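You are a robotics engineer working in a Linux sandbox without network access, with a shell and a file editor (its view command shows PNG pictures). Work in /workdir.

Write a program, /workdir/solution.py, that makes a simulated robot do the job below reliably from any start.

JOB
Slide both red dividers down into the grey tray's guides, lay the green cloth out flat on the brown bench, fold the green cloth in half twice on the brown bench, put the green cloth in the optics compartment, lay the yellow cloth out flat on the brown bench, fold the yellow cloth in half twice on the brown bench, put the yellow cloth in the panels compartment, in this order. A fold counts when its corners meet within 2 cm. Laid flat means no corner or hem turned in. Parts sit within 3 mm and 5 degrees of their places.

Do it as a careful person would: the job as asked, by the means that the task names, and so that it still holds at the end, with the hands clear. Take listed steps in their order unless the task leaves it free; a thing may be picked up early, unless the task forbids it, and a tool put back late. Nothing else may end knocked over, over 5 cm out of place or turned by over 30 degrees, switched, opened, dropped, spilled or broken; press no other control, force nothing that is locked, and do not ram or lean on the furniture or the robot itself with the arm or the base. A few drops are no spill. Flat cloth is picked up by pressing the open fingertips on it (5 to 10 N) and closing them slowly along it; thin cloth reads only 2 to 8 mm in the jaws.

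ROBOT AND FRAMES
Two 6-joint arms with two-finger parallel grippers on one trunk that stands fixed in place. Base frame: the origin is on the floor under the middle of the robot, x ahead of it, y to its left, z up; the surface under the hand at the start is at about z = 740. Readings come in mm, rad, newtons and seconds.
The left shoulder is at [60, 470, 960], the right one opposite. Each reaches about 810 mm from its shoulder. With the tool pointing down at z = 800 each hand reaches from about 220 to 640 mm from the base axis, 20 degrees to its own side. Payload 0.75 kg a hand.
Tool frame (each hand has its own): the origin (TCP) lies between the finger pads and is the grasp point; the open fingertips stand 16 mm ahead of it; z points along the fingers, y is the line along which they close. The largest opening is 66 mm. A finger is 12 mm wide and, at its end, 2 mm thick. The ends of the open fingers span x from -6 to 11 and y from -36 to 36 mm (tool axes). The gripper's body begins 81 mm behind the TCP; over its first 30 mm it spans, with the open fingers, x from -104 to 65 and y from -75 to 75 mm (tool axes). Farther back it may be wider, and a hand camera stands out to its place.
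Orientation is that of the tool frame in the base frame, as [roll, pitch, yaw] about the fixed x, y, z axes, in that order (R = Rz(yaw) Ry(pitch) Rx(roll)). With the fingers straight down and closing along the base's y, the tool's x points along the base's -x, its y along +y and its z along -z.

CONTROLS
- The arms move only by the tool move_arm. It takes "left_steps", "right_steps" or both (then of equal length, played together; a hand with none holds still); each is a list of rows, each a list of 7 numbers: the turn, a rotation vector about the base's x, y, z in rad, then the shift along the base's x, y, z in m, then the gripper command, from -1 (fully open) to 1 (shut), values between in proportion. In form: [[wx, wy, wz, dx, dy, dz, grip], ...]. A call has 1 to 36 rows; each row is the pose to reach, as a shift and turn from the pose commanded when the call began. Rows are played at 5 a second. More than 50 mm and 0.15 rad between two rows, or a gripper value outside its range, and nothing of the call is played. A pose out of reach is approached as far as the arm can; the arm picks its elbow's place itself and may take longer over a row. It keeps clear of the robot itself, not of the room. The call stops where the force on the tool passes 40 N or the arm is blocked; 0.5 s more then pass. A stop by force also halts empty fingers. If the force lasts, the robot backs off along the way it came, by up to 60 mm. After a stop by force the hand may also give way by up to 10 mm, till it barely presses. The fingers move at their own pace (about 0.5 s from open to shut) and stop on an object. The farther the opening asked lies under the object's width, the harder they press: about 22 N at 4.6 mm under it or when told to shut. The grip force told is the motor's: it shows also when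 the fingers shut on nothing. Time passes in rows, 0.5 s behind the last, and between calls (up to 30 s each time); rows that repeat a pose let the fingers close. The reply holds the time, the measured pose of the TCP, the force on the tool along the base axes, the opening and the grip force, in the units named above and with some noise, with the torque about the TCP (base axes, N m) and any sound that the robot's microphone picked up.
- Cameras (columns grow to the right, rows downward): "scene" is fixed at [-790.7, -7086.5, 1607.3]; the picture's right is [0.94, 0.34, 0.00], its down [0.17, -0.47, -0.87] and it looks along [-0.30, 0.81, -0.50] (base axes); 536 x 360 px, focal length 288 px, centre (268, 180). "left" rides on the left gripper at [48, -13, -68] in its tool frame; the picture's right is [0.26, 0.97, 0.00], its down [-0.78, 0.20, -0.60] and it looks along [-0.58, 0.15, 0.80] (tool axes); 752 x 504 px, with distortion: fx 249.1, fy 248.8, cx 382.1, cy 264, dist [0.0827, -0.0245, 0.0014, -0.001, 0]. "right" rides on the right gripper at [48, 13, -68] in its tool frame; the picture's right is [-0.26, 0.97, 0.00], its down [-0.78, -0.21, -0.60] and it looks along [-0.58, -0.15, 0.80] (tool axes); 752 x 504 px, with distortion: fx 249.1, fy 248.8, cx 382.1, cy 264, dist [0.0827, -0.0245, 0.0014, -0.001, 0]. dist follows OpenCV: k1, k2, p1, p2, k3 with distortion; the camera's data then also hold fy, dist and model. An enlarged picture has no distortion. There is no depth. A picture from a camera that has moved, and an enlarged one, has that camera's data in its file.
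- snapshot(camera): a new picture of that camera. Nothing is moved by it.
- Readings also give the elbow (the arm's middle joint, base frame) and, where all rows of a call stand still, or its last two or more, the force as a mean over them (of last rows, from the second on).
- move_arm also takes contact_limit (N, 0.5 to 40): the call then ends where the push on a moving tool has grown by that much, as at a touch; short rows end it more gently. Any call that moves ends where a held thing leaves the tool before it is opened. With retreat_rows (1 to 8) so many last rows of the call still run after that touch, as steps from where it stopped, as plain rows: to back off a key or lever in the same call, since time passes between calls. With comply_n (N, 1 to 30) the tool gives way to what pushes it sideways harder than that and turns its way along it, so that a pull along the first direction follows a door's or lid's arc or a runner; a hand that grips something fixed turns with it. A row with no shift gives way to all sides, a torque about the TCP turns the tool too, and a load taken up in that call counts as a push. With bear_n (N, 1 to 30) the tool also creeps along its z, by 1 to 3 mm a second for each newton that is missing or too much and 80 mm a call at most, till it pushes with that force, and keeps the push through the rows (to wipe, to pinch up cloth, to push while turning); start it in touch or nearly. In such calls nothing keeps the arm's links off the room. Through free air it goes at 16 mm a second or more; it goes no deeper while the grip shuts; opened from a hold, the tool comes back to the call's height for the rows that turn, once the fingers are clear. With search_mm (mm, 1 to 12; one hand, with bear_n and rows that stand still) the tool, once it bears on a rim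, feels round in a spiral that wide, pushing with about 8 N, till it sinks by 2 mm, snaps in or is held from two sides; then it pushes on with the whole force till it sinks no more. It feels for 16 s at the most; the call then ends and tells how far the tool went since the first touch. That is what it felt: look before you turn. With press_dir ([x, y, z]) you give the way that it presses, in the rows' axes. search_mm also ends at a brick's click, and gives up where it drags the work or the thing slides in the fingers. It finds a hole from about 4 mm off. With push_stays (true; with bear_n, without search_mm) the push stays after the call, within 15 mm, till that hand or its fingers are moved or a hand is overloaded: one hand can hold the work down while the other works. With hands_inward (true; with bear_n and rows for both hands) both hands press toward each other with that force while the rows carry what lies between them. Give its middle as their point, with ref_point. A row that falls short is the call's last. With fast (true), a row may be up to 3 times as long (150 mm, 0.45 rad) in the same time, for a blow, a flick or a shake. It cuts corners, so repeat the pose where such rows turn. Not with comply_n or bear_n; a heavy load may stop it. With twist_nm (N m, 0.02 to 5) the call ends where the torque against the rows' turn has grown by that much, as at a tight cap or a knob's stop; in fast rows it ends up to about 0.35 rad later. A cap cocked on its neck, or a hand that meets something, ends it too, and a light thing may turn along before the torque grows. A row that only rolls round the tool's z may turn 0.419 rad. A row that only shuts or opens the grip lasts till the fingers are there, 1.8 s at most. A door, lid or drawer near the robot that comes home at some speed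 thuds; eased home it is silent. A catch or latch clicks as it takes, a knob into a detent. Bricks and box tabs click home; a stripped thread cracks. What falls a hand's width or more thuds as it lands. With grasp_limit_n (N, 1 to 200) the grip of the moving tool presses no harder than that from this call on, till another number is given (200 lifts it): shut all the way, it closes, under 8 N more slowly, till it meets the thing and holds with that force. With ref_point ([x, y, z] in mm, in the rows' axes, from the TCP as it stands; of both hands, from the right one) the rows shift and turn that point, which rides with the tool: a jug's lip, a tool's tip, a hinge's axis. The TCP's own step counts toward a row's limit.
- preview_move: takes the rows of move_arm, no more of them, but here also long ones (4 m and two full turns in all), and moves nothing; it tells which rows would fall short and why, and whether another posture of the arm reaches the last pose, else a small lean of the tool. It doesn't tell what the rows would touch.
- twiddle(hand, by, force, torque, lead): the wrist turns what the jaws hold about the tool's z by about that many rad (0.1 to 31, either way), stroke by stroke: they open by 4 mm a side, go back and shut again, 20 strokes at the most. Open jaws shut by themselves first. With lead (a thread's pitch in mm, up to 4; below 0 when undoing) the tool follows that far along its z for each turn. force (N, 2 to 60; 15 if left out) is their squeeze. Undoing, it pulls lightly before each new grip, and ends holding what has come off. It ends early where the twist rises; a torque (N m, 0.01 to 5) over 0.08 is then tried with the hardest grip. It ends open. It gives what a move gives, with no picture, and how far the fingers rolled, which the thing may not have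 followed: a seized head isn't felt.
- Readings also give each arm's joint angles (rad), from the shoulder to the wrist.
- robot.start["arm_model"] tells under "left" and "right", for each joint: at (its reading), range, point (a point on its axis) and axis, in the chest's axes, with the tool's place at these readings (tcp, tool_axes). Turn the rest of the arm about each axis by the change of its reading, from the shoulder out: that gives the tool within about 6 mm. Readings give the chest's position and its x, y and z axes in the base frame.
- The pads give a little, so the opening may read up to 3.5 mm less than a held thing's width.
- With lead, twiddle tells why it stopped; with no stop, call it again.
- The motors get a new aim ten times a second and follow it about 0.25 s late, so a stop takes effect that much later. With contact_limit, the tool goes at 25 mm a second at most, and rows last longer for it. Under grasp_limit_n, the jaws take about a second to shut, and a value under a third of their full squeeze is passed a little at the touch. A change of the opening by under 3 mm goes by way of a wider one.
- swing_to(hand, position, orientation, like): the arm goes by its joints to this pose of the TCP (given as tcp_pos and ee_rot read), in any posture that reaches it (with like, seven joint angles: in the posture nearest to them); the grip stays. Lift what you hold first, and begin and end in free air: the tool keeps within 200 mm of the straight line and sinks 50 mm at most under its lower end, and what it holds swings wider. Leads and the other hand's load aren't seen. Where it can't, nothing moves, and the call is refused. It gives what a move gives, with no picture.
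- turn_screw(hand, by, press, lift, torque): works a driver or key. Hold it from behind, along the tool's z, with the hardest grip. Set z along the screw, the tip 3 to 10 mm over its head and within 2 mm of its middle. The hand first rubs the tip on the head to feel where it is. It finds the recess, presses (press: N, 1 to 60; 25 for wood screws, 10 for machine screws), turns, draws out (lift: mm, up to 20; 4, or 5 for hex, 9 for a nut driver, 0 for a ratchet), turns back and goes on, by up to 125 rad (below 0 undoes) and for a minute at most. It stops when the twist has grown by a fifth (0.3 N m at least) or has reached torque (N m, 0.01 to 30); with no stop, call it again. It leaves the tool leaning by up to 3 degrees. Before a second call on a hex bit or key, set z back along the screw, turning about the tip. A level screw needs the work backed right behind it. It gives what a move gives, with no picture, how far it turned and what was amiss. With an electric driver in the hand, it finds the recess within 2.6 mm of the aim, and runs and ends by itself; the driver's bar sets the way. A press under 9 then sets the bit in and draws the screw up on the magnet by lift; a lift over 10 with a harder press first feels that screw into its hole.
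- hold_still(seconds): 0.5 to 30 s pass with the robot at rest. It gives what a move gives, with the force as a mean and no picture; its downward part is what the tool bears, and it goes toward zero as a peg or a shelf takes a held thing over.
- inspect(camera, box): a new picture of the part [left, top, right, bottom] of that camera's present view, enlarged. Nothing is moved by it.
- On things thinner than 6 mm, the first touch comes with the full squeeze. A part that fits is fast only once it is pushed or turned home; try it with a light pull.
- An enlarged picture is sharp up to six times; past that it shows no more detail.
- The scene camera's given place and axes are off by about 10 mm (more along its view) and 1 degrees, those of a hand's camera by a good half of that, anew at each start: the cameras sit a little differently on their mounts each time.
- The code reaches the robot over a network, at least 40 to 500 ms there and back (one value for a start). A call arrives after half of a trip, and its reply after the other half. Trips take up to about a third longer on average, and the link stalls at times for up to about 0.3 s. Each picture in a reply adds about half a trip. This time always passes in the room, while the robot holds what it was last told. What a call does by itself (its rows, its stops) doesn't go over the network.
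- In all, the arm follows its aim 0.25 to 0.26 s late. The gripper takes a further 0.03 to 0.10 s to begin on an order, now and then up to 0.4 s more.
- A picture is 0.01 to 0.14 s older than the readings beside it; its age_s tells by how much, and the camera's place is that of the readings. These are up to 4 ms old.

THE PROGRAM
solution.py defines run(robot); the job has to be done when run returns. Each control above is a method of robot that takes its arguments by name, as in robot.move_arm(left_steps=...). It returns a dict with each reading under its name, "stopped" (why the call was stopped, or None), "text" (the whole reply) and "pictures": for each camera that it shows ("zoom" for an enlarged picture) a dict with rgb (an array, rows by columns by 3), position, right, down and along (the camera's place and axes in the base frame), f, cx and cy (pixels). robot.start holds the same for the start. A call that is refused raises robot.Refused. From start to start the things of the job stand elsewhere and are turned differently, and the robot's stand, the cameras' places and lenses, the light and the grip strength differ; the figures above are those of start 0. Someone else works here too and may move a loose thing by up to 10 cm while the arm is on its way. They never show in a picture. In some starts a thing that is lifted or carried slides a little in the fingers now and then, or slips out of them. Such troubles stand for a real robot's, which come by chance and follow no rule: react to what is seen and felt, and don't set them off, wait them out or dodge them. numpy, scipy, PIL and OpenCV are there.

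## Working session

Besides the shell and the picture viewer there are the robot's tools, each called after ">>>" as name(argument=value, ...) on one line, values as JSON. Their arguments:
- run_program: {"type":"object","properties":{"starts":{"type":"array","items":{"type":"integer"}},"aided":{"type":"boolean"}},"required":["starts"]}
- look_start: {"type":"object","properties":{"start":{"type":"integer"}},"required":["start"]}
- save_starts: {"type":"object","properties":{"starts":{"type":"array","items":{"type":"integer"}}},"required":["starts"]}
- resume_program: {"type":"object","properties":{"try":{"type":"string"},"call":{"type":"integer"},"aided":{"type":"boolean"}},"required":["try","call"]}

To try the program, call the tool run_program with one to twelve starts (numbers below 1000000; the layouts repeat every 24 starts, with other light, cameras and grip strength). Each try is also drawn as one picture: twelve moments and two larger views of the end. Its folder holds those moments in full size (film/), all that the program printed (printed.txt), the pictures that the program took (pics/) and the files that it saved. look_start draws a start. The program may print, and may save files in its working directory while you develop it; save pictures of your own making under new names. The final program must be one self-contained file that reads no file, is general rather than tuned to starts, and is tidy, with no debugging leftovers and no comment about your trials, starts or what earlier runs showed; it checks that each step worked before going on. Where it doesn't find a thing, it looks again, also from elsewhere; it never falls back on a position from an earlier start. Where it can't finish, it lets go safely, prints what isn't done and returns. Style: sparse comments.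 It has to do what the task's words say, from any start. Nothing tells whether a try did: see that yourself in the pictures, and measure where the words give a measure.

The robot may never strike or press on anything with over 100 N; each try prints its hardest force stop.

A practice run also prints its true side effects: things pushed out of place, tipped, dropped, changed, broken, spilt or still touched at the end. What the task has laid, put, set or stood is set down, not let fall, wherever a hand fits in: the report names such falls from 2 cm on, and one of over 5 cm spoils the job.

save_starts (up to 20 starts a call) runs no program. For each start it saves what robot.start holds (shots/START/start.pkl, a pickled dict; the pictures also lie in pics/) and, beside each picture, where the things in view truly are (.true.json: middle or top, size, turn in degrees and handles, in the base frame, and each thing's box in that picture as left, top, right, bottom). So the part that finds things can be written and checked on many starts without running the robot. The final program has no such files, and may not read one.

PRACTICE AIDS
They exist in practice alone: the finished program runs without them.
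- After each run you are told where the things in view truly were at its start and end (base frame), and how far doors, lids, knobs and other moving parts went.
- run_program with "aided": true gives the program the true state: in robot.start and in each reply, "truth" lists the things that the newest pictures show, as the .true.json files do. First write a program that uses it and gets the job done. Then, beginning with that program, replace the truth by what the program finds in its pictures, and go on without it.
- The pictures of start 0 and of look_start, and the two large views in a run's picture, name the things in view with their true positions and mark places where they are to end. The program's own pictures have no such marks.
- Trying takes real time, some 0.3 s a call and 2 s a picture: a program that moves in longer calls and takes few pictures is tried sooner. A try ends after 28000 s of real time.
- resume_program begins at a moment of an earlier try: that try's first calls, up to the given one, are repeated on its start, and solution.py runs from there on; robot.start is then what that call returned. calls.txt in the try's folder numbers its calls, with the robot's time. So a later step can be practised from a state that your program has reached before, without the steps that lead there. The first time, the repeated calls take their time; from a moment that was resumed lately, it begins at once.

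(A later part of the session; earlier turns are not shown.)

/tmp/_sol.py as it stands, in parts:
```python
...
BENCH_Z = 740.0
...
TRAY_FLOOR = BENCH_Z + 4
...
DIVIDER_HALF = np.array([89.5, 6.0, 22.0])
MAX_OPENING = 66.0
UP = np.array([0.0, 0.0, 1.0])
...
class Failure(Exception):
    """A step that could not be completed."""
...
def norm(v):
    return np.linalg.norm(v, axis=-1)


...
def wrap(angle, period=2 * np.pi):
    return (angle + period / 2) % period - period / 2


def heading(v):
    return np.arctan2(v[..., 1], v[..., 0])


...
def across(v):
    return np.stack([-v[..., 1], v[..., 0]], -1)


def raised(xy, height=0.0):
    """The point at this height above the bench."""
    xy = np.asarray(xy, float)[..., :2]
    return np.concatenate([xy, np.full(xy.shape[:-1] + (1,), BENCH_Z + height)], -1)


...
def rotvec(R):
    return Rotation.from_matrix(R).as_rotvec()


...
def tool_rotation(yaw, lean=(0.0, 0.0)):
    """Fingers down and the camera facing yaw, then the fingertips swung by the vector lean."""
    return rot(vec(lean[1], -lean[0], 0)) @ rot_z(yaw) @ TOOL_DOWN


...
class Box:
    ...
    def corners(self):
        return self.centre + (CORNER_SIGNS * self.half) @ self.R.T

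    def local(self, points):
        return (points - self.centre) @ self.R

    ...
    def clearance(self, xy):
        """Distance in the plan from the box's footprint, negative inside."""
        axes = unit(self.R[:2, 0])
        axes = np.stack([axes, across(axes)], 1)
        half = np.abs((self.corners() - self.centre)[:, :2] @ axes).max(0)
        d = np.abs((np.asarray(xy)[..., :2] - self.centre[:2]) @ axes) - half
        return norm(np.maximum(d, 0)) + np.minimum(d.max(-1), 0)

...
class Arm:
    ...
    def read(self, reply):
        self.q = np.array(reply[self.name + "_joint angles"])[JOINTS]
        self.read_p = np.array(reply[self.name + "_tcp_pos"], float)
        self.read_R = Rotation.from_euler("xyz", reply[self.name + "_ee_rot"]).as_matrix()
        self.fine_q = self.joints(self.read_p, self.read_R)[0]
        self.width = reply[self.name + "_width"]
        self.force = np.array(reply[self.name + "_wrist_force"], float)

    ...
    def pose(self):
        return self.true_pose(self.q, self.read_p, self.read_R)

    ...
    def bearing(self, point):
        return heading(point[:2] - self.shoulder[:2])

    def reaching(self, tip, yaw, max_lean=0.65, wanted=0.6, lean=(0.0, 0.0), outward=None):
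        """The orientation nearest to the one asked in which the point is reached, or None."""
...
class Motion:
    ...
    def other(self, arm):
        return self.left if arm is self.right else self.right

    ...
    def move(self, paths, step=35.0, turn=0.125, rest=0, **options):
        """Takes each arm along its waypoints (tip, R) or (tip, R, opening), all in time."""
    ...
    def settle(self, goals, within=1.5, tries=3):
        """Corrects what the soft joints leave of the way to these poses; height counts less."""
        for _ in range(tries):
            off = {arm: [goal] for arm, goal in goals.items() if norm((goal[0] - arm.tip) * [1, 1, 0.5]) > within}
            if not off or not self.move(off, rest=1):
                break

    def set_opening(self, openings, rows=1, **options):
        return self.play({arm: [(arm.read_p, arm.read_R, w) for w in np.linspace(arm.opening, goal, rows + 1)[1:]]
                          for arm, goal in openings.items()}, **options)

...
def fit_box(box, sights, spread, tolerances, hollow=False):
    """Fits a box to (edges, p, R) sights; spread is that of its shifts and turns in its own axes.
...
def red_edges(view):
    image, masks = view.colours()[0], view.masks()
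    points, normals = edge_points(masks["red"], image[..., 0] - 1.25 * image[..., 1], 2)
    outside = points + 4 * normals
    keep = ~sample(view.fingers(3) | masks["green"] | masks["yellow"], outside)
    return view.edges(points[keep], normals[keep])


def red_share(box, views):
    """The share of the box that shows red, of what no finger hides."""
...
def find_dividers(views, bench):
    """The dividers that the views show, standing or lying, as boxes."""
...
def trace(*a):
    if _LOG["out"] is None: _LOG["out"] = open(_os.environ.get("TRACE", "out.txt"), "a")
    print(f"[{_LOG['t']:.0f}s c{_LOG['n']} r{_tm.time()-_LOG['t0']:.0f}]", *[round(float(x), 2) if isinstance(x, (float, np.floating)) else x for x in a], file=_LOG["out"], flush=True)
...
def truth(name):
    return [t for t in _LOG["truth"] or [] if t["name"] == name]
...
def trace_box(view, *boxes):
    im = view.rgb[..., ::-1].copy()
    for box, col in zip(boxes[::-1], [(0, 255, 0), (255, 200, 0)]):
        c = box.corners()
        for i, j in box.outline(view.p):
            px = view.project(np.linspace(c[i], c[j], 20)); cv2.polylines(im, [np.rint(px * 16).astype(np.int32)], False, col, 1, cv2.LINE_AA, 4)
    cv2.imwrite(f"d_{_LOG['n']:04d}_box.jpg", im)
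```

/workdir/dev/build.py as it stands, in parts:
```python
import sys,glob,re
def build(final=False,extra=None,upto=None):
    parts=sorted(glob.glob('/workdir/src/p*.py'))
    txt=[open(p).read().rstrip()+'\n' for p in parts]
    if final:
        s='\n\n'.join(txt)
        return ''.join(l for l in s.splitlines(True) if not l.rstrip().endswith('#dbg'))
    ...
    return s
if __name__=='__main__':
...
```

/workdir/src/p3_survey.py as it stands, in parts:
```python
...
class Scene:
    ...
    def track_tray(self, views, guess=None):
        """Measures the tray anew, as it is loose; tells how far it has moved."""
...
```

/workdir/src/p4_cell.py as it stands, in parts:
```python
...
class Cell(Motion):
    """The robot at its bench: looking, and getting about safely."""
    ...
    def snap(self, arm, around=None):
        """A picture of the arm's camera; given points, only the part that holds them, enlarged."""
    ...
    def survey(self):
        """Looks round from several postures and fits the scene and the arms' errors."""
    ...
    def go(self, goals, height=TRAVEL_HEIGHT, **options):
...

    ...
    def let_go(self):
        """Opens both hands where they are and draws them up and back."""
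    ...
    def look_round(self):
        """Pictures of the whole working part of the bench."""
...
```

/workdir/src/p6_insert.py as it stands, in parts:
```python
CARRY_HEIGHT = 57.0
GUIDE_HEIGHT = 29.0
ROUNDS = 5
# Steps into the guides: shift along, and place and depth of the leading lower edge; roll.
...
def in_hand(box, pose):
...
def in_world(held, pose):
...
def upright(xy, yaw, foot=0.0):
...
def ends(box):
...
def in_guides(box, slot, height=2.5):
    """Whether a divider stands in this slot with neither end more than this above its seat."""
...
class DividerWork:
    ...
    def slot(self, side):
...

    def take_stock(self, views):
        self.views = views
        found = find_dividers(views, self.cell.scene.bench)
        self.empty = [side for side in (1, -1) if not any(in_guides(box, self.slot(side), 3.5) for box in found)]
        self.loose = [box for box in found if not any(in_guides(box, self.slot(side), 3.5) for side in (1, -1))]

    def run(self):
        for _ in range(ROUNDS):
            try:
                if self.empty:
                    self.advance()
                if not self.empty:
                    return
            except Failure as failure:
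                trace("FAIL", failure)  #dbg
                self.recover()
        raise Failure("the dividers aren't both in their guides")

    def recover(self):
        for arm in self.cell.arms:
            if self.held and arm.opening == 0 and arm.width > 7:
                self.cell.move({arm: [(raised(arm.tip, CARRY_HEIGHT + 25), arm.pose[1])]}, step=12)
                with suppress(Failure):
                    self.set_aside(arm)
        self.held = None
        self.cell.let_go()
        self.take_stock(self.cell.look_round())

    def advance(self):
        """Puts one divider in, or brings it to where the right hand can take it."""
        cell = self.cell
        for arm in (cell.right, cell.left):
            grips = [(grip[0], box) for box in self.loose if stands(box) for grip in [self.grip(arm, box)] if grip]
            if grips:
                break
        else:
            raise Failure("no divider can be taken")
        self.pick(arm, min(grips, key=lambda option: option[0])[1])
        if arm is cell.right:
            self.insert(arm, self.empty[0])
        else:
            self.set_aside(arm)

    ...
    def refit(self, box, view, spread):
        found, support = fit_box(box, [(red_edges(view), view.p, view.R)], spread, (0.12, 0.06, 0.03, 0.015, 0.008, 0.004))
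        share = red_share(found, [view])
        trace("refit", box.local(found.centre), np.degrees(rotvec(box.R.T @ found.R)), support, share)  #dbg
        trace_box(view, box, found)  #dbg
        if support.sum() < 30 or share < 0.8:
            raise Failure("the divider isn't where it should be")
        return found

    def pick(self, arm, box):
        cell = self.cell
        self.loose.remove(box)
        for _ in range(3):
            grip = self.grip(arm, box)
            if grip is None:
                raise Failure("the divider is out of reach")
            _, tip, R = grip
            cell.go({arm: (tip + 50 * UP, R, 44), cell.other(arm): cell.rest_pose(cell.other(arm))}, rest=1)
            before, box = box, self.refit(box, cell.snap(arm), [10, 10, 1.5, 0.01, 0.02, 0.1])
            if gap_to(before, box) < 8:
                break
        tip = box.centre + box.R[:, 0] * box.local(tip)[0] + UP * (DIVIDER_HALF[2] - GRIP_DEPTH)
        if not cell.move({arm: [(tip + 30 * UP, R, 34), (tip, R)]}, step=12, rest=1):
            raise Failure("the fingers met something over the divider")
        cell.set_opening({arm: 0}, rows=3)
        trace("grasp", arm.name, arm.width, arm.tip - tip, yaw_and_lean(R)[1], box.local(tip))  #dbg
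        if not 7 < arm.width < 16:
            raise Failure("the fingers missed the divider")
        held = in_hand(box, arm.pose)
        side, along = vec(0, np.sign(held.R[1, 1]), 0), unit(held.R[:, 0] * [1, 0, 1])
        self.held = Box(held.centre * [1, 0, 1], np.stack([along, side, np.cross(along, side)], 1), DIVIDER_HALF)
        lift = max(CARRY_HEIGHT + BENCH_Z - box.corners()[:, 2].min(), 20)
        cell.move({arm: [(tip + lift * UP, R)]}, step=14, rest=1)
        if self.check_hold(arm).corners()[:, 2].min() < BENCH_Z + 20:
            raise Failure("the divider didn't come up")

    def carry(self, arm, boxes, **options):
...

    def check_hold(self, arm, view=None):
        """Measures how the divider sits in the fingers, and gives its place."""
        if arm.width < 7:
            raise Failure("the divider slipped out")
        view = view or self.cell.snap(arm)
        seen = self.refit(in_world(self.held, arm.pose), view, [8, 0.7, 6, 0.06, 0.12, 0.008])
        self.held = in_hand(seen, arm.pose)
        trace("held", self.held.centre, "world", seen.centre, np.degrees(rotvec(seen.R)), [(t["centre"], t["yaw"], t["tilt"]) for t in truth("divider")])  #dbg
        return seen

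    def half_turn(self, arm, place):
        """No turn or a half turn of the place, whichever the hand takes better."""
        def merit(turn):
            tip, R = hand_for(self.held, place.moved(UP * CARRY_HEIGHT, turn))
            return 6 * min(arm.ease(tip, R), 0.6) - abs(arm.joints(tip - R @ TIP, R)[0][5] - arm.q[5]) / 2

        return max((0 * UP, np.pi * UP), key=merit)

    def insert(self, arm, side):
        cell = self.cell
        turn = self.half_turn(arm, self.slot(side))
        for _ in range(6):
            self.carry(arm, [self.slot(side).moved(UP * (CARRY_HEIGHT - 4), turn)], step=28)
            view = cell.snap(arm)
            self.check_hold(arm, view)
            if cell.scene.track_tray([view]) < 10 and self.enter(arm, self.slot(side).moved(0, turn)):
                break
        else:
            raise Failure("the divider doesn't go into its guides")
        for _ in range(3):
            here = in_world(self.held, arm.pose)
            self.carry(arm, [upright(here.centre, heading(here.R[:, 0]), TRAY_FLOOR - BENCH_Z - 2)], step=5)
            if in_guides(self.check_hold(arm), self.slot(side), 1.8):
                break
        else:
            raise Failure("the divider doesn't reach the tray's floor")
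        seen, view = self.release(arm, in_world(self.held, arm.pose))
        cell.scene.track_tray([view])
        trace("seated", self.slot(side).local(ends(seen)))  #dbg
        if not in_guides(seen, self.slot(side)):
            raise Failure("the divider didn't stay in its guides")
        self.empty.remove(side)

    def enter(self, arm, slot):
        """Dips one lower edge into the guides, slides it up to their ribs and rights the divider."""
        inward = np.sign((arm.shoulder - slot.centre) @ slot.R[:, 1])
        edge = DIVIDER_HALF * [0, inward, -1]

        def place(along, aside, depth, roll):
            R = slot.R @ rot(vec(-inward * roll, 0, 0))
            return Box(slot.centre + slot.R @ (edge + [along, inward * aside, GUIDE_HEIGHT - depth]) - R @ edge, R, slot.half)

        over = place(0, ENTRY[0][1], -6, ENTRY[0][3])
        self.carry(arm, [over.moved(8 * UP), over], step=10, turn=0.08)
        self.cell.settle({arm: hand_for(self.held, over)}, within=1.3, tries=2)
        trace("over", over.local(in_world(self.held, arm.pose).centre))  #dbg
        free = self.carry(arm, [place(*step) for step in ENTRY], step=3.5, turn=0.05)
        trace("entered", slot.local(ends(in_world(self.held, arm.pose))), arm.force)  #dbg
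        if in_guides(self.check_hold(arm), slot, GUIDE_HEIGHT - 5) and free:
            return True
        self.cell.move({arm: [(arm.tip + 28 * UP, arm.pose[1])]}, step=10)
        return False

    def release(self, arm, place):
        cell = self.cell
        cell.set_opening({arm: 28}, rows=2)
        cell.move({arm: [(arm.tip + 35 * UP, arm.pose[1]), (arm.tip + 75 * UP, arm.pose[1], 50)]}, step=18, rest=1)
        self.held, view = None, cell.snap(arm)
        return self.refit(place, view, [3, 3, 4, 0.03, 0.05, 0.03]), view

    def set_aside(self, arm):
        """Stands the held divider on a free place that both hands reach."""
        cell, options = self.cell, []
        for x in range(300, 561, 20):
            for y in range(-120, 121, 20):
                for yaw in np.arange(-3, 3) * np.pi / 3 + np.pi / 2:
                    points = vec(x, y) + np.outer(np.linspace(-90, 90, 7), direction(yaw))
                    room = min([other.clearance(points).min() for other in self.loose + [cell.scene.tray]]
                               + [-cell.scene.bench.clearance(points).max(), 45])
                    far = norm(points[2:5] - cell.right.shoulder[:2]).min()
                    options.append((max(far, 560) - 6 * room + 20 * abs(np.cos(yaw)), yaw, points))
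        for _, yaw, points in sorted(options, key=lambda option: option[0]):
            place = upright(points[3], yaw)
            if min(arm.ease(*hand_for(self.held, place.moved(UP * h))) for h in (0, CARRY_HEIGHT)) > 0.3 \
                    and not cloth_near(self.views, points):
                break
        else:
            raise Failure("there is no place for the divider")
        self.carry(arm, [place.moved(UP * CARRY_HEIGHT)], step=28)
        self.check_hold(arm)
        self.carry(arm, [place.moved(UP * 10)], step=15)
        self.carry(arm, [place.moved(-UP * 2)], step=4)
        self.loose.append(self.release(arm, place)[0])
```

```bash
cd /workdir && python - <<'EOF'
s=open('src/p6_insert.py').read()
a=s.index('    def take_stock(self, views):'); b=s.index('    def advance(self):')
s=s[:a]+'''    def take_stock(self, views):
        self.views = views
        found = find_dividers(views, self.cell.scene.bench)
        self.loose = [box for box in found if self.cell.scene.tray.clearance(box.centre) > 0]
        self.empty = [1, -1]
        if len(self.loose) < 2:
            self.check_tray()

    def check_tray(self):
        """Looks into the tray from two sides and presses down what stands high in its guides."""
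        cell, arm = self.cell, self.cell.right
        for attempt in range(4):
            views = cell.look_into_tray()
            sights = [(red_edges(view), view.p, view.R) for view in views]
            fitted = {side: fit_box(self.slot(side), sights, [1.5, 1.5, 10, 0.02, 0.08, 0.01],
                                    (0.06, 0.03, 0.015, 0.008, 0.004)) for side in (1, -1)}
            fitted = {side: box for side, (box, support) in fitted.items() if support.sum() > 40
                      and red_share(box, views) > 0.8 and in_guides(box, self.slot(side), GUIDE_HEIGHT - 3)}
            trace("in tray", {side: self.slot(side).local(ends(box)) for side, box in fitted.items()}, [(t["centre"], t["tilt"]) for t in truth("divider")])  #dbg
            [trace_box(view, *fitted.values()) for view in views]  #dbg
            high = [box for side, box in fitted.items() if not in_guides(box, self.slot(side))]
            if not high or attempt == 3:
                break
            for box in high:
                self.press_down(arm, box)
        self.empty = [side for side in (1, -1) if side not in fitted or not in_guides(fitted[side], self.slot(side))]
        self.loose = [box for box in self.loose if cell.scene.tray.clearance(box.centre) > 0] + high
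        if len(self.loose) < len(self.empty):
            self.loose += [box for box in find_dividers(views, cell.scene.bench) if cell.scene.tray.clearance(box.centre) <= 0
                           and all(norm(box.centre - other.centre) > 15 for other in fitted.values())]

    def press_down(self, arm, box):
        cell = self.cell
        spot = box.centre + (max(ends(box), key=lambda end: end[2]) - box.centre) * 0.7 + UP * DIVIDER_HALF[2]
        R = tool_rotation(arm.bearing(spot) + wrap(heading(box.R[:, 1]) - arm.bearing(spot), np.pi))
        cell.go({arm: (spot + 12 * UP, R, 0)}, rest=1)
        cell.settle({arm: (spot + 8 * UP, R)})
        cell.move({arm: [(raised(spot, TRAY_FLOOR - BENCH_Z + 2 * DIVIDER_HALF[2] - 12), R)]}, step=4, rest=1)
        cell.move({arm: [(spot + 30 * UP, R)]}, step=15)

    def run(self):
        for _ in range(ROUNDS):
            try:
                if self.empty:
                    self.advance()
                    if not self.empty:
                        self.check_tray()
                if not self.empty:
                    return
            except Failure as failure:
                trace("FAIL", failure)  #dbg
                self.recover()
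        raise Failure("the dividers aren't both in their guides")

    def recover(self):
        for arm in self.cell.arms:
            if self.held and arm.opening == 0 and arm.width > 7:
                box = in_world(self.held, arm.pose)
                if self.cell.scene.tray.clearance(box.centre) > 0 or box.corners()[:, 2].min() > TRAY_FLOOR + GUIDE_HEIGHT + 5:
                    self.cell.move({arm: [(raised(arm.tip, CARRY_HEIGHT + 25), arm.pose[1])]}, step=12)
                    with suppress(Failure):
                        self.set_aside(arm)
        self.held = None
        self.cell.let_go()
        self.take_stock(self.cell.look_round())

'''+s[b:]
s=s.replace('''        if support.sum() < 30 or share < 0.8:
            raise''','''        if support.sum() < 30 or share < 0.6:
            raise''')
a=s.index('        for _ in range(3):\n            here = in_world'); b=s.index('    def enter(self')
s=s[:a]+'''        here = in_world(self.held, arm.pose)
        self.carry(arm, [upright(here.centre, heading(here.R[:, 0]), TRAY_FLOOR - BENCH_Z - 2)], step=5)
        self.release(arm)
        self.empty.remove(side)

'''+s[b:]
s=s.replace('''        if in_guides(self.check_hold(arm), slot, GUIDE_HEIGHT - 5) and free:
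            return True
        self.cell.move''','''        if free and arm.width > 7 and in_guides(self.locate(arm, self.cell.snap(arm)), slot, GUIDE_HEIGHT - 5):
            return True
        self.cell.move''')
a=s.index('    def check_hold(self'); b=s.index('    def half_turn')
s=s[:a]+'''    def locate(self, arm, view):
        return self.refit(in_world(self.held, arm.pose), view, [8, 0.7, 6, 0.06, 0.12, 0.008])

    def check_hold(self, arm, view=None):
        """Measures how the divider sits in the fingers, and gives its place."""
        if arm.width < 7:
            raise Failure("the divider slipped out")
        seen = self.locate(arm, view or self.cell.snap(arm))
        self.held = in_hand(seen, arm.pose)
        trace("held", self.held.centre, "world", seen.centre, np.degrees(rotvec(seen.R)), [(t["centre"], t["yaw"], t["tilt"]) for t in truth("divider")])  #dbg
        return seen

'''+s[b:]
a=s.index('    def release(self'); b=s.index('    def set_aside')
s=s[:a]+'''    def release(self, arm):
        self.cell.set_opening({arm: 28}, rows=2)
        self.cell.move({arm: [(arm.tip + 35 * UP, arm.pose[1]), (arm.tip + 75 * UP, arm.pose[1], 50)]}, step=18, rest=1)
        self.held = None

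'''+s[b:]
s=s.replace('''        self.loose.append(self.release(arm, place)[0])''','''        self.release(arm)
        self.loose.append(self.refit(place, cell.snap(arm), [3, 3, 4, 0.03, 0.05, 0.03]))''')
s=s.replace("ROUNDS = 5","ROUNDS = 8")
open('src/p6_insert.py','w').write(s)
s=open('src/p4_cell.py').read()
s+='''
    def look_into_tray(self):
        """Two pictures from over the tray's middle, facing either way across it."""
        arm, views = self.right, []
        for _ in range(3):
            for way in sorted((1, -1), key=lambda way: way * (arm.pose[1][:, 0] @ self.scene.tray.R[:, 1])):
                facing = way * self.scene.tray.R[:2, 1]
                tip = raised(self.scene.tray.centre[:2] - 50 * facing - 13 * across(facing), 150)
                R = arm.reaching(tip, heading(facing), lean=-0.15 * facing)
                if R is None:
                    raise Failure("the tray is out of reach")
                self.go({arm: (tip, R, MAX_OPENING)}, rest=1)
                views.append(self.snap(arm))
            if self.scene.track_tray(views[-2:]) < 15:
                break
        return views[-2:]
'''
open('src/p4_cell.py','w').write(s)
EOF
cat > dev/x3.py <<'EOF'
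def run(robot):
    c=Cell(robot); views=c.survey()
    DividerWork(c,[views[i] for i in (0,1,8,9,14,15,16,17)]).run()
    c.let_go(); c.snap(c.right)
    trace('END',c.scene.tray.centre,[(t["centre"], t["yaw"], t["tilt"]) for t in truth("divider")+truth('cloth tray')])
EOF
python dev/build.py dev/x3.py
```

```text
built 1330 lines
```

>>> run_program(starts=[0,14,1,2,3,4], aided=true)

```text
start 0: the program ran to its end; ended at 98 s after 66 calls; force stops 0; side effects: none; picture: runs/016_start0/film.png
truly, at the start (base frame, mm): divider middle [439.0, 32.0, 762.0], turned -54.0 degrees; divider middle [332.0, -16.0, 762.0], turned 86.0 degrees; green cloth middle [424.0, 390.0, 760.0], its own corners [[414.0, 370.0, 741.0], [377.0, 331.0, 744.0], [416.0, 279.0, 756.0], [491.0, 452.0, 741.0]], 30% lying open; brown bench top [635.0, 50.0, 740.0], turned -90.0 degrees; yellow cloth middle [626.0, 289.0, 758.0], its own corners [[574.0, 374.0, 743.0], [599.0, 297.0, 741.0], [616.0, 204.0, 741.0], [611.0, 346.0, 760.0]], 22% lying open; panels compartment top [639.0, -260.0, 744.0], turned -90.0 degrees; cloth tray middle [527.0, -260.0, 757.0], turned -90.0 degrees
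truly, at the end (base frame, mm): divider middle [506.0, -260.0, 766.0], turned -90.0 degrees; divider middle [548.0, -259.0, 766.0], turned 90.0 degrees; green cloth middle [424.0, 390.0, 760.0], its own corners [[414.0, 370.0, 741.0], [377.0, 331.0, 744.0], [416.0, 279.0, 756.0], [491.0, 452.0, 741.0]], 30% lying open; brown bench top [635.0, 50.0, 740.0], turned -90.0 degrees; optics compartment top [415.0, -260.0, 744.0], turned -90.0 degrees; yellow cloth middle [626.0, 289.0, 758.0], its own corners [[574.0, 374.0, 743.0], [599.0, 297.0, 741.0], [616.0, 204.0, 741.0], [611.0, 346.0, 760.0]], 22% lying open; panels compartment top [639.0, -260.0, 744.0], turned -90.0 degrees; cloth tray middle [527.0, -260.0, 757.0], turned -90.0 degrees

start 14: the program ran to its end; ended at 190 s after 125 calls; force stops 0; side effects: none; picture: runs/016_start14/film.png
truly, at the start (base frame, mm): divider middle [445.0, -54.0, 762.0], turned -76.0 degrees; divider middle [642.0, -131.0, 762.0], turned 73.0 degrees; green cloth middle [373.0, 224.0, 754.0], its own corners [[409.0, 198.0, 741.0], [348.0, 148.0, 742.0], [424.0, 120.0, 765.0], [417.0, 314.0, 741.0]], 34% lying open; brown bench top [635.0, -50.0, 740.0], turned -90.0 degrees; optics compartment top [415.0, -360.0, 744.0], turned -90.0 degrees; yellow cloth middle [626.0, 204.0, 760.0], its own corners [[596.0, 305.0, 741.0], [623.0, 204.0, 740.0], [641.0, 85.0, 741.0], [628.0, 229.0, 799.0]], 24% lying open
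truly, at the end (base frame, mm): divider middle [547.0, -359.0, 766.0], turned -90.0 degrees; divider middle [505.0, -359.0, 766.0], turned 90.0 degrees; green cloth middle [373.0, 224.0, 754.0], its own corners [[409.0, 198.0, 741.0], [348.0, 148.0, 742.0], [424.0, 120.0, 765.0], [417.0, 314.0, 741.0]], 34% lying open; brown bench top [635.0, -50.0, 740.0], turned -90.0 degrees; optics compartment top [414.0, -360.0, 744.0], turned -90.0 degrees; yellow cloth middle [626.0, 204.0, 760.0], its own corners [[596.0, 305.0, 741.0], [623.0, 204.0, 740.0], [641.0, 85.0, 741.0], [628.0, 229.0, 799.0]], 24% lying open; panels compartment top [638.0, -360.0, 744.0], turned -90.0 degrees; cloth tray middle [526.0, -360.0, 757.0], turned -90.0 degrees

start 1: the program ran to its end; ended at 184 s after 111 calls; force stops 0; side effects: none; picture: runs/016_start1/film.png
truly, at the start (base frame, mm): divider middle [394.0, -157.0, 762.0], turned 166.0 degrees; divider middle [550.0, -75.0, 762.0], turned -170.0 degrees; green cloth middle [341.0, 162.0, 758.0], its own corners [[331.0, 151.0, 740.0], [301.0, 97.0, 749.0], [329.0, 117.0, 776.0], [384.0, 235.0, 741.0]], 27% lying open; brown bench top [585.0, -100.0, 740.0], turned -90.0 degrees; optics compartment top [365.0, -410.0, 744.0], turned -90.0 degrees; yellow cloth middle [532.0, 215.0, 762.0], its own corners [[502.0, 321.0, 741.0], [490.0, 219.0, 741.0], [473.0, 172.0, 741.0], [595.0, 140.0, 743.0]], 23% lying open; panels compartment top [589.0, -410.0, 744.0], turned -90.0 degrees
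truly, at the end (base frame, mm): divider middle [498.0, -410.0, 766.0], turned 90.0 degrees; divider middle [456.0, -410.0, 766.0], turned 90.0 degrees; green cloth middle [341.0, 162.0, 758.0], its own corners [[331.0, 151.0, 740.0], [301.0, 97.0, 749.0], [329.0, 117.0, 776.0], [384.0, 235.0, 741.0]], 27% lying open; brown bench top [585.0, -100.0, 740.0], turned -90.0 degrees; optics compartment top [365.0, -410.0, 744.0], turned -90.0 degrees; yellow cloth middle [532.0, 215.0, 762.0], its own corners [[502.0, 321.0, 741.0], [490.0, 219.0, 741.0], [473.0, 172.0, 741.0], [595.0, 140.0, 743.0]], 23% lying open; panels compartment top [589.0, -410.0, 744.0], turned -90.0 degrees; cloth tray middle [477.0, -410.0, 757.0], turned -90.0 degrees

start 2: the program ran to its end; ended at 163 s after 99 calls; force stops 0; side effects: none; picture: runs/016_start2/film.png
truly, at the start (base frame, mm): divider middle [332.0, 27.0, 762.0], turned -128.0 degrees; divider middle [565.0, 40.0, 762.0], turned 172.0 degrees; green cloth middle [329.0, 439.0, 757.0], its own corners [[324.0, 431.0, 740.0], [302.0, 369.0, 769.0], [338.0, 326.0, 742.0], [394.0, 522.0, 742.0]], 29% lying open; brown bench top [585.0, 100.0, 740.0], turned -90.0 degrees; optics compartment top [365.0, -210.0, 744.0], turned -90.0 degrees; yellow cloth middle [524.0, 314.0, 759.0], its own corners [[449.0, 371.0, 745.0], [516.0, 328.0, 740.0], [550.0, 214.0, 741.0], [478.0, 325.0, 759.0]], 24% lying open; panels compartment top [589.0, -210.0, 744.0], turned -90.0 degrees
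truly, at the end (base frame, mm): divider middle [498.0, -210.0, 766.0], turned -90.0 degrees; divider middle [456.0, -209.0, 766.0], turned 90.0 degrees; green cloth middle [329.0, 439.0, 757.0], its own corners [[324.0, 431.0, 740.0], [302.0, 369.0, 769.0], [338.0, 326.0, 742.0], [394.0, 522.0, 742.0]], 29% lying open; brown bench top [585.0, 100.0, 740.0], turned -90.0 degrees; optics compartment top [365.0, -210.0, 744.0], turned -90.0 degrees; yellow cloth middle [524.0, 314.0, 759.0], its own corners [[449.0, 371.0, 745.0], [516.0, 328.0, 740.0], [550.0, 214.0, 741.0], [478.0, 325.0, 759.0]], 24% lying open; panels compartment top [589.0, -210.0, 744.0], turned -90.0 degrees; cloth tray middle [477.0, -210.0, 757.0], turned -90.0 degrees

start 3: the program ran to its end; ended at 197 s after 134 calls; force stops 0; side effects: none; picture: runs/016_start3/film.png
truly, at the start (base frame, mm): divider middle [328.0, -45.0, 762.0], turned 97.0 degrees; divider middle [509.0, -60.0, 762.0], turned -122.0 degrees; green cloth middle [331.0, 352.0, 758.0], its own corners [[328.0, 333.0, 740.0], [302.0, 270.0, 762.0], [346.0, 247.0, 746.0], [390.0, 421.0, 741.0]], 29% lying open; brown bench top [585.0, 0.0, 740.0], turned -90.0 degrees; optics compartment top [365.0, -310.0, 744.0], turned -90.0 degrees; yellow cloth middle [601.0, 262.0, 758.0], its own corners [[512.0, 333.0, 741.0], [565.0, 268.0, 741.0], [595.0, 176.0, 741.0], [687.0, 203.0, 745.0]], 23% lying open; panels compartment top [589.0, -310.0, 744.0], turned -90.0 degrees; cloth tray middle [477.0, -310.0, 757.0], turned -90.0 degrees
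truly, at the end (base frame, mm): divider middle [492.0, -309.0, 766.0], turned -90.0 degrees; divider middle [451.0, -310.0, 766.0], turned -91.0 degrees; green cloth middle [331.0, 352.0, 758.0], its own corners [[328.0, 333.0, 740.0], [302.0, 270.0, 762.0], [346.0, 247.0, 746.0], [390.0, 421.0, 741.0]], 29% lying open; brown bench top [585.0, 0.0, 740.0], turned -90.0 degrees; optics compartment top [360.0, -309.0, 744.0], turned -90.0 degrees; yellow cloth middle [601.0, 262.0, 758.0], its own corners [[512.0, 333.0, 741.0], [565.0, 268.0, 741.0], [595.0, 176.0, 741.0], [687.0, 203.0, 745.0]], 23% lying open; panels compartment top [584.0, -310.0, 744.0], turned -90.0 degrees; cloth tray middle [472.0, -310.0, 757.0], turned -90.0 degrees

start 4: the program ran to its end; ended at 127 s after 80 calls; force stops 0; side effects: none; picture: runs/016_start4/film.png
truly, at the start (base frame, mm): divider middle [348.0, -4.0, 762.0], turned 78.0 degrees; divider middle [535.0, -49.0, 762.0], turned 160.0 degrees; green cloth middle [342.0, 351.0, 758.0], its own corners [[341.0, 342.0, 740.0], [301.0, 293.0, 761.0], [333.0, 328.0, 807.0], [436.0, 407.0, 741.0]], 26% lying open; brown bench top [585.0, 0.0, 740.0], turned -90.0 degrees; optics compartment top [365.0, -310.0, 744.0], turned -90.0 degrees; yellow cloth middle [586.0, 267.0, 756.0], its own corners [[526.0, 355.0, 746.0], [574.0, 286.0, 740.0], [597.0, 140.0, 741.0], [635.0, 279.0, 750.0]], 22% lying open; panels compartment top [589.0, -310.0, 744.0], turned -90.0 degrees; cloth tray middle [477.0, -310.0, 757.0], turned -90.0 degrees
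truly, at the end (base frame, mm): divider middle [499.0, -309.0, 766.0], turned 90.0 degrees; divider middle [457.0, -309.0, 766.0], turned 90.0 degrees; green cloth middle [342.0, 351.0, 758.0], its own corners [[341.0, 342.0, 740.0], [301.0, 293.0, 761.0], [333.0, 328.0, 807.0], [436.0, 407.0, 741.0]], 26% lying open; brown bench top [585.0, 0.0, 740.0], turned -90.0 degrees; optics compartment top [365.0, -310.0, 744.0], turned -90.0 degrees; yellow cloth middle [586.0, 267.0, 756.0], its own corners [[526.0, 355.0, 746.0], [574.0, 286.0, 740.0], [597.0, 140.0, 741.0], [635.0, 279.0, 750.0]], 22% lying open; panels compartment top [589.0, -310.0, 744.0], turned -90.0 degrees; cloth tray middle [477.0, -310.0, 757.0], turned -90.0 degrees
```

```bash
cd /workdir && for s in 0 14 1 2 3 4; do echo == $s; grep -A3 -E "FAIL|in tray|CRASH|STOP|TEXT" runs/016_start$s/out.txt | grep -vE "refit|candidate|^--|\] tray|held|dividers" | cut -c1-200; done
```

```text
== 0
[94s c64 r83] in tray {1: array([[ 89.94,  -1.85,  -0.27],
       [-89.05,  -1.85,  -0.91]]), -1: array([[ 89.91,   1.47,  -0.53],
       [-89.09,   0.74,  -0.73]])} [([506.0, -260.0, 766.0], 0), ([548.0, -259.0, 766.0], 0)]
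[98s c66 r86] END [ 526.09 -260.34  757.  ] [([506.0, -260.0, 766.0], -90.0, 0), ([548.0, -259.0, 766.0], 90.0, 0), ([527.0, -260.0, 757.0], -90.0, 0)]
== 14
[115s c80 r102] FAIL the divider isn't where it should be
[143s c98 r124] in tray {1: array([[ 89.23,  -1.46,  -0.02],
       [-89.76,  -1.66,  -2.08]])} [([547.0, -360.0, 766.0], 0), ([514.0, -366.0, 782.0], 10)]
[186s c123 r158] in tray {1: array([[ 89.2 ,  -1.47,   0.26],
       [-89.79,  -1.42,  -1.99]]), -1: array([[ 90.35,   1.57,  -1.23],
       [-88.65,   1.8 ,  -0.5 ]])} [([547.0, -359.0, 766.0], 0), ([505.0, -359.0, 766.0], 0)]
[190s c125 r161] END [ 532.1  -360.25  757.  ] [([547.0, -359.0, 766.0], -90.0, 0), ([505.0, -359.0, 766.0], 90.0, 0), ([526.0, -360.0, 757.0], -90.0, 0)]
== 1
[102s c65 r90] FAIL the tray isn't where it was
[143s c90 r120] in tray {1: array([[ 89.42,  -1.55,  -1.19],
       [-89.58,  -1.13,  -1.23]])} [([498.0, -410.0, 766.0], 0), ([298.0, -121.0, 762.0], 0)]
[154s c94 r126] grasp right 11.3 [-0.63 -0.73 -1.  ] [0. 0.] [-42.48  -0.    -0.  ]
[180s c109 r147] in tray {1: array([[ 89.45,  -1.44,  -0.95],
       [-89.55,  -1.54,  -1.16]]), -1: array([[ 89.67,   1.62,  -1.11],
       [-89.33,   1.21,  -0.93]])} [([498.0, -410.0, 766.0], 0), ([456.0, -410.0, 766.0], 0)]
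[184s c111 r149] END [ 479.06 -411.88  757.  ] [([498.0, -410.0, 766.0], 90.0, 0), ([456.0, -410.0, 766.0], 90.0, 0), ([477.0, -410.0, 757.0], -90.0, 0)]
== 2
[91s c57 r75] TEXT right hand out of reach, approached as far as the arm can: row 10 (row 10: the arm would meet the other arm; short by 12.0 mm and 0.035 rad)
[93s c59 r77] TEXT right hand out of reach, approached as far as the arm can: row 1 (row 1: the arm would meet the other arm; short by 12.0 mm and 0.017 rad)
[95s c60 r78] grasp right 0.0 [ 24.19 -23.96  95.66] [0. 0.] [-41.13  -0.     0.  ]
[95s c60 r78] FAIL the fingers missed the divider
[122s c78 r99] in tray {1: array([[ 89.62,  -2.07,  -0.59],
       [-89.38,  -1.83,  -1.3 ]])} [([498.0, -210.0, 766.0], 0), ([289.0, 22.0, 762.0], 0)]
[133s c82 r105] grasp right 11.3 [ 0.41 -0.03  0.09] [0. 0.] [-42.14   0.     0.  ]
[158s c97 r123] in tray {1: array([[ 89.66,  -2.31,  -0.56],
       [-89.34,  -2.15,  -1.39]]), -1: array([[ 89.8 ,   1.07,  -0.28],
       [-89.19,   1.37,  -1.69]])} [([498.0, -210.0, 766.0], 0), ([456.0, -209.0, 766.0], 0)]
[163s c99 r125] END [ 488.29 -211.07  757.  ] [([498.0, -210.0, 766.0], -90.0, 0), ([456.0, -209.0, 766.0], 90.0, 0), ([477.0, -210.0, 757.0], -90.0, 0)]
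== 3
[106s c76 r97] FAIL the divider doesn't go into its guides
[193s c132 r163] in tray {1: array([[ 89.9 ,  -1.22,  -1.23],
       [-89.1 ,  -0.99,  -1.3 ]]), -1: array([[ 89.4 ,   1.22,  -1.49],
       [-89.6 ,   1.62,  -1.17]])} [([492.0, -309.0, 766.0], 0), ([451.0, -310.0, 766.0], 0)]
[197s c134 r166] END [ 467.22 -312.6   757.  ] [([492.0, -309.0, 766.0], -90.0, 0), ([451.0, -310.0, 766.0], -91.0, 0), ([472.0, -310.0, 757.0], -90.0, 0)]
== 4
[96s c61 r81] in tray {-1: array([[ 89.69,   0.67,  -0.37],
       [-89.3 ,   1.03,  -2.03]])} [([499.0, -309.0, 766.0], 0), ([457.0, -309.0, 766.0], 0)]
[96s c61 r82] FAIL no divider can be taken
[122s c78 r102] in tray {1: array([[ 90.04,  -2.22,  -0.8 ],
       [-88.96,  -1.92,  -0.91]]), -1: array([[ 89.89,   0.6 ,  -0.38],
       [-89.11,   0.64,  -1.27]])} [([499.0, -309.0, 766.0], 0), ([457.0, -309.0, 766.0], 0)]
[126s c80 r104] END [ 478.83 -309.    757.  ] [([499.0, -309.0, 766.0], 90.0, 0), ([457.0, -309.0, 766.0], 90.0, 0), ([477.0, -310.0, 757.0], -90.0, 0)]
```

```bash
cd /workdir && echo 14; sed -n '/^\[7[0-9]s/,/FAIL/p' runs/016_start14/out.txt | cut -c1-220 | tail -32; echo 1; grep -B6 "FAIL" runs/016_start1/out.txt | cut -c1-220; echo 3; sed -n '1,/FAIL/p' runs/016_start3/out.txt | cut -c1-220 | tail -42
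```

```text
14
[77s c52 r68] refit [ 0.21 -0.21 -0.27] [ 0.38  0.07 -0.1 ] [15 38 20  6  0  0] 0.69
[77s c52 r68] held [-57.24  -0.13  26.9 ] world [ 507.21 -358.74  821.25] [ 0.05  0.07 93.08] [([547.0, -360.0, 766.0], -90.0, 0), ([502.0, -360.0, 822.0], 92.0, 1)]
[77s c52 r68] tray [ 532.18 -360.97  757.  ] -0.01 [94 30 50] 0.72 14.39 [([526.0, -360.0, 757.0], -90.0)]
[78s c54 r70] refit [-0.17  0.05  0.1 ] [-0.08  0.05 -0.02] [15 38 13  6  0  0] 0.66
[78s c54 r70] held [-57.15  -0.08  26.73] world [ 511.07 -362.82  816.21] [-0.06 -0.02 90.04] [([547.0, -360.0, 766.0], -90.0, 0), ([506.0, -364.0, 817.0], 89.0, 1)]
[78s c54 r70] tray [ 531.65 -361.35  757.  ] -0.07 [108  13  53] 0.71 0.85 [([526.0, -360.0, 757.0], -90.0)]
[81s c56 r72] over [ 0.2   0.28 -0.35]
[85s c57 r75] entered [[ 88.13 -10.69  30.72]
 [-90.81  -7.49  27.58]] [-6.6 -0.6 18.1]
[85s c58 r76] refit [-0.3  -0.02 -1.31] [ 1.02  1.64 -0.  ] [16 39 11  7  0  0] 0.65
[87s c61 r78] refit [ 0.06 -0.18 -0.83] [ 0.63  1.06 -0.06] [15 38 12  6  0  0] 0.66
[87s c61 r78] held [-56.78  -0.25  27.48] world [ 511.05 -360.04  817.64] [-0.65  1.42 89.84] [([547.0, -360.0, 766.0], -90.0, 0), ([505.0, -362.0, 819.0], 89.0, 2)]
[87s c61 r78] tray [ 531.48 -361.03  757.  ] -0.07 [85 18 55] 0.69 0.38 [([526.0, -360.0, 757.0], -90.0)]
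[90s c63 r80] over [ 0.18 -0.39 -0.13]
[95s c64 r83] entered [[ 87.8   -8.7   30.81]
 [-91.14  -5.26  27.69]] [-7.  -1.9 19.2]
[95s c65 r84] refit [-0.3   0.12 -1.21] [0.45 1.55 0.06] [16 38 10  8  1  0] 0.63
[97s c68 r87] refit [ 0.08 -0.07 -1.02] [ 0.27  1.17 -0.01] [15 34 10  8  1  0] 0.62
[97s c68 r87] held [-56.33  -0.31  28.4 ] world [ 511.03 -359.13  818.24] [-0.98  0.77 90.21] [([547.0, -360.0, 766.0], -90.0, 0), ([505.0, -361.0, 819.0], 90.0, 2)]
[97s c68 r87] tray [ 531.82 -361.1   757.  ] -0.04 [81 32 55] 0.7 0.45 [([526.0, -360.0, 757.0], -90.0)]
[100s c70 r89] over [ 0.66 -0.19 -0.54]
[104s c71 r92] entered [[ 88.54  -5.88  30.29]
 [-90.43  -3.67  27.81]] [-6.9 -1.4 18.3]
[104s c72 r93] refit [-0.69  0.38 -0.39] [0.07 1.   0.12] [16 38  9  9  1  0] 0.63
[107s c75 r95] refit [ 0.12 -0.07 -0.69] [0.21 0.85 0.04] [15 33  7  7  0  0] 0.67
[107s c75 r95] held [-56.06  -0.36  29.06] world [ 509.89 -359.93  819.14] [-0.7   0.69 90.31] [([547.0, -360.0, 766.0], -90.0, 0), ([504.0, -361.0, 820.0], 90.0, 1)]
[107s c75 r95] tray [ 532.05 -361.01  757.  ] -0.01 [102  39  55] 0.72 0.33 [([526.0, -360.0, 757.0], -90.0)]
[111s c78 r98] over [-0.08  2.36 -1.63]
[115s c79 r101] entered [[ 88.59  -9.57  31.23]
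 [-90.34  -5.82  28.03]] [-7.5 -0.7 18.3]
[115s c80 r102] refit [-0.67  0.34 -0.69] [-0.11  1.24 -0.01] [17 37  6  7  1  0] 0.6
[115s c80 r102] FAIL the divider isn't where it should be
1
[97s c61 r85] grasp right 11.3 [ 3.67 -3.38 -1.51] [0.3  0.05] [-40.97  -0.    -0.  ]
[98s c63 r87] refit [0.73 0.07 0.49] [ 0.44 -0.26  0.4 ] [ 7 37 78 83  6 11] 1.0
[98s c63 r87] held [-37.54   0.07   9.28] world [548.68 -78.53 814.36] [ 0.32  0.07 10.28] [([498.0, -410.0, 766.0], 90.0, 0), ([547.0, -77.0, 815.0], -169.0, 1)]
[102s c65 r90] refit [-0.11  0.06  0.02] [-0.12  0.05  0.  ] [ 7 37 98 57  6  9] 0.73
[102s c65 r90] held [-37.44   0.12   9.23] world [ 456.43 -409.81  821.83] [ -0.14  -0.03 -89.61] [([498.0, -410.0, 766.0], 90.0, 0), ([454.0, -409.0, 823.0], 91.0, 0)]
[102s c65 r90] tray [ 478.89 -412.83  757.  ] -0.08 [ 1 53] 0.68 1.25 [([477.0, -410.0, 757.0], -90.0)]
[102s c65 r90] FAIL the tray isn't where it was
3
[48s c35 r49] held [-43.14  -0.11   0.98] world [ 494.94 -313.82  823.33] [ 0.65 -0.74 89.75] [([499.0, -311.0, 824.0], 90.0, 1), ([509.0, -60.0, 762.0], -122.0, 0)]
[48s c35 r49] tray [ 471.73 -313.13  757.  ] -0.16 [121   4  39] 0.99 0.99 [([477.0, -310.0, 757.0], -90.0)]
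[52s c37 r51] over [-0.2  1.5 -1.5]
[55s c38 r53] entered [[ 89.44   0.1   14.8 ]
 [-89.56  -0.    15.17]] [-2.7  0.2 -0.1]
[55s c39 r54] refit [ 1.85 -0.38 11.04] [-5.82 -6.23  0.45] [46 26  0  3  3  2] 1.0
[58s c42 r57] refit [ 0.05  0.33 -0.36] [ 0.05 -0.28  0.33] [117  27   4   3   4   0] 0.99
[58s c42 r57] held [-43.19   0.22   1.34] world [ 493.07 -313.16  820.11] [ 0.3  -0.76 90.05] [([498.0, -310.0, 821.0], 90.0, 0), ([509.0, -60.0, 762.0], -122.0, 0)]
[58s c42 r57] tray [ 470.63 -313.17  757.  ] -0.24 [121   4  40] 0.99 1.28 [([476.0, -310.0, 757.0], -90.0)]
[61s c44 r59] over [-0.25 -1.18  0.67]
[65s c45 r62] entered [[ 90.6   -0.09  15.04]
 [-88.39  -1.5   14.88]] [-3.4 -1.2 -0.4]
[65s c46 r63] refit [1.64 0.21 9.45] [-1.96 -7.02  0.41] [59 27  1  3  3  0] 1.0
[68s c49 r65] refit [ 0.11 -0.17 -0.09] [ 0.28 -1.24 -0.06] [118  26   6   1   6   0] 0.99
[68s c49 r65] held [-43.3    0.05   1.43] world [ 492.2  -311.33  820.9 ] [ 1.56 -1.11 89.78] [([497.0, -309.0, 822.0], 89.0, 1), ([509.0, -60.0, 762.0], -122.0, 0)]
[68s c49 r65] tray [ 470.6  -312.91  757.  ] -0.29 [115   4  40] 0.99 0.42 [([475.0, -310.0, 757.0], -90.0)]
[72s c52 r68] over [ 1.29 -0.88 -0.5 ]
[76s c53 r71] entered [[ 90.75   0.96  13.91]
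 [-88.25   0.48  13.97]] [-2.7 -0.6 -1.1]
[76s c54 r72] refit [ 1.84  0.19 11.37] [-3.37 -6.75  0.47] [51 27  3  4  3  0] 1.0
[78s c57 r74] refit [-0.03  0.24  1.85] [-0.67  0.32 -0.05] [121  26   8   4   3   0] 1.0
[78s c57 r74] held [-43.22   0.3   -0.41] world [ 491.51 -313.43  822.61] [-0.6  -0.73 89.92] [([496.0, -311.0, 823.0], 90.0, 0), ([509.0, -60.0, 762.0], -122.0, 0)]
[78s c57 r74] tray [ 469.31 -312.85  757.  ] -0.38 [112   4  37] 0.99 1.49 [([474.0, -310.0, 757.0], -90.0)]
[81s c59 r76] over [ 0.2  -1.22  0.46]
[85s c60 r79] entered [[ 90.44  -0.61  13.54]
 [-88.56  -0.82  13.75]] [-3.3 -1.2 -1.3]
[85s c61 r80] refit [ 1.81 -0.19 10.59] [-4.83 -6.99  0.59] [58 26  0  3  3  0] 1.0
[88s c64 r82] refit [ 0.11 -0.1  -0.84] [ 0.56 -0.72  0.04] [121  25   8   5   3   0] 1.0
[88s c64 r82] held [-43.35   0.19   0.43] world [ 491.33 -313.1   819.44] [ 1.15 -0.53 89.47] [([496.0, -310.0, 820.0], 89.0, 1), ([509.0, -60.0, 762.0], -122.0, 0)]
[88s c64 r82] tray [ 469.4  -312.88  757.  ] -0.41 [123   4  38] 0.99 0.19 [([474.0, -310.0, 757.0], -90.0)]
[91s c66 r84] over [-0.36  1.08 -0.6 ]
[95s c67 r87] entered [[ 89.96   1.04  13.53]
 [-89.04   0.04  13.91]] [-2.9  0.6 -0.2]
[95s c68 r88] refit [ 1.79  0.19 14.19] [-5.82 -4.58 -0.05] [48 27  2  1  3  1] 1.0
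[98s c71 r91] refit [-0.06  0.21  1.36] [-0.39  0.38 -0.1 ] [122  26   6   5   1   0] 0.98
[98s c71 r91] held [-43.24   0.4   -0.93] world [ 490.33 -311.95  821.54] [-0.2  -0.18 89.84] [([496.0, -309.0, 821.0], 90.0, 0), ([509.0, -60.0, 762.0], -122.0, 0)]
[98s c71 r91] tray [ 471.12 -312.59  757.  ] -0.49 [123   6  38] 0.99 1.94 [([473.0, -310.0, 757.0], -90.0)]
[101s c73 r92] over [ 0.84 -0.45  0.11]
[105s c74 r95] entered [[ 91.63  -7.01  30.  ]
 [-87.36  -8.22  29.05]] [-6.5 -2.2 18.9]
[105s c75 r96] refit [ 0.81  0.48 11.51] [-5.79 -1.27  0.2 ] [132  27  10   3   0   0] 1.0
[106s c76 r97] FAIL the divider doesn't go into its guides
```

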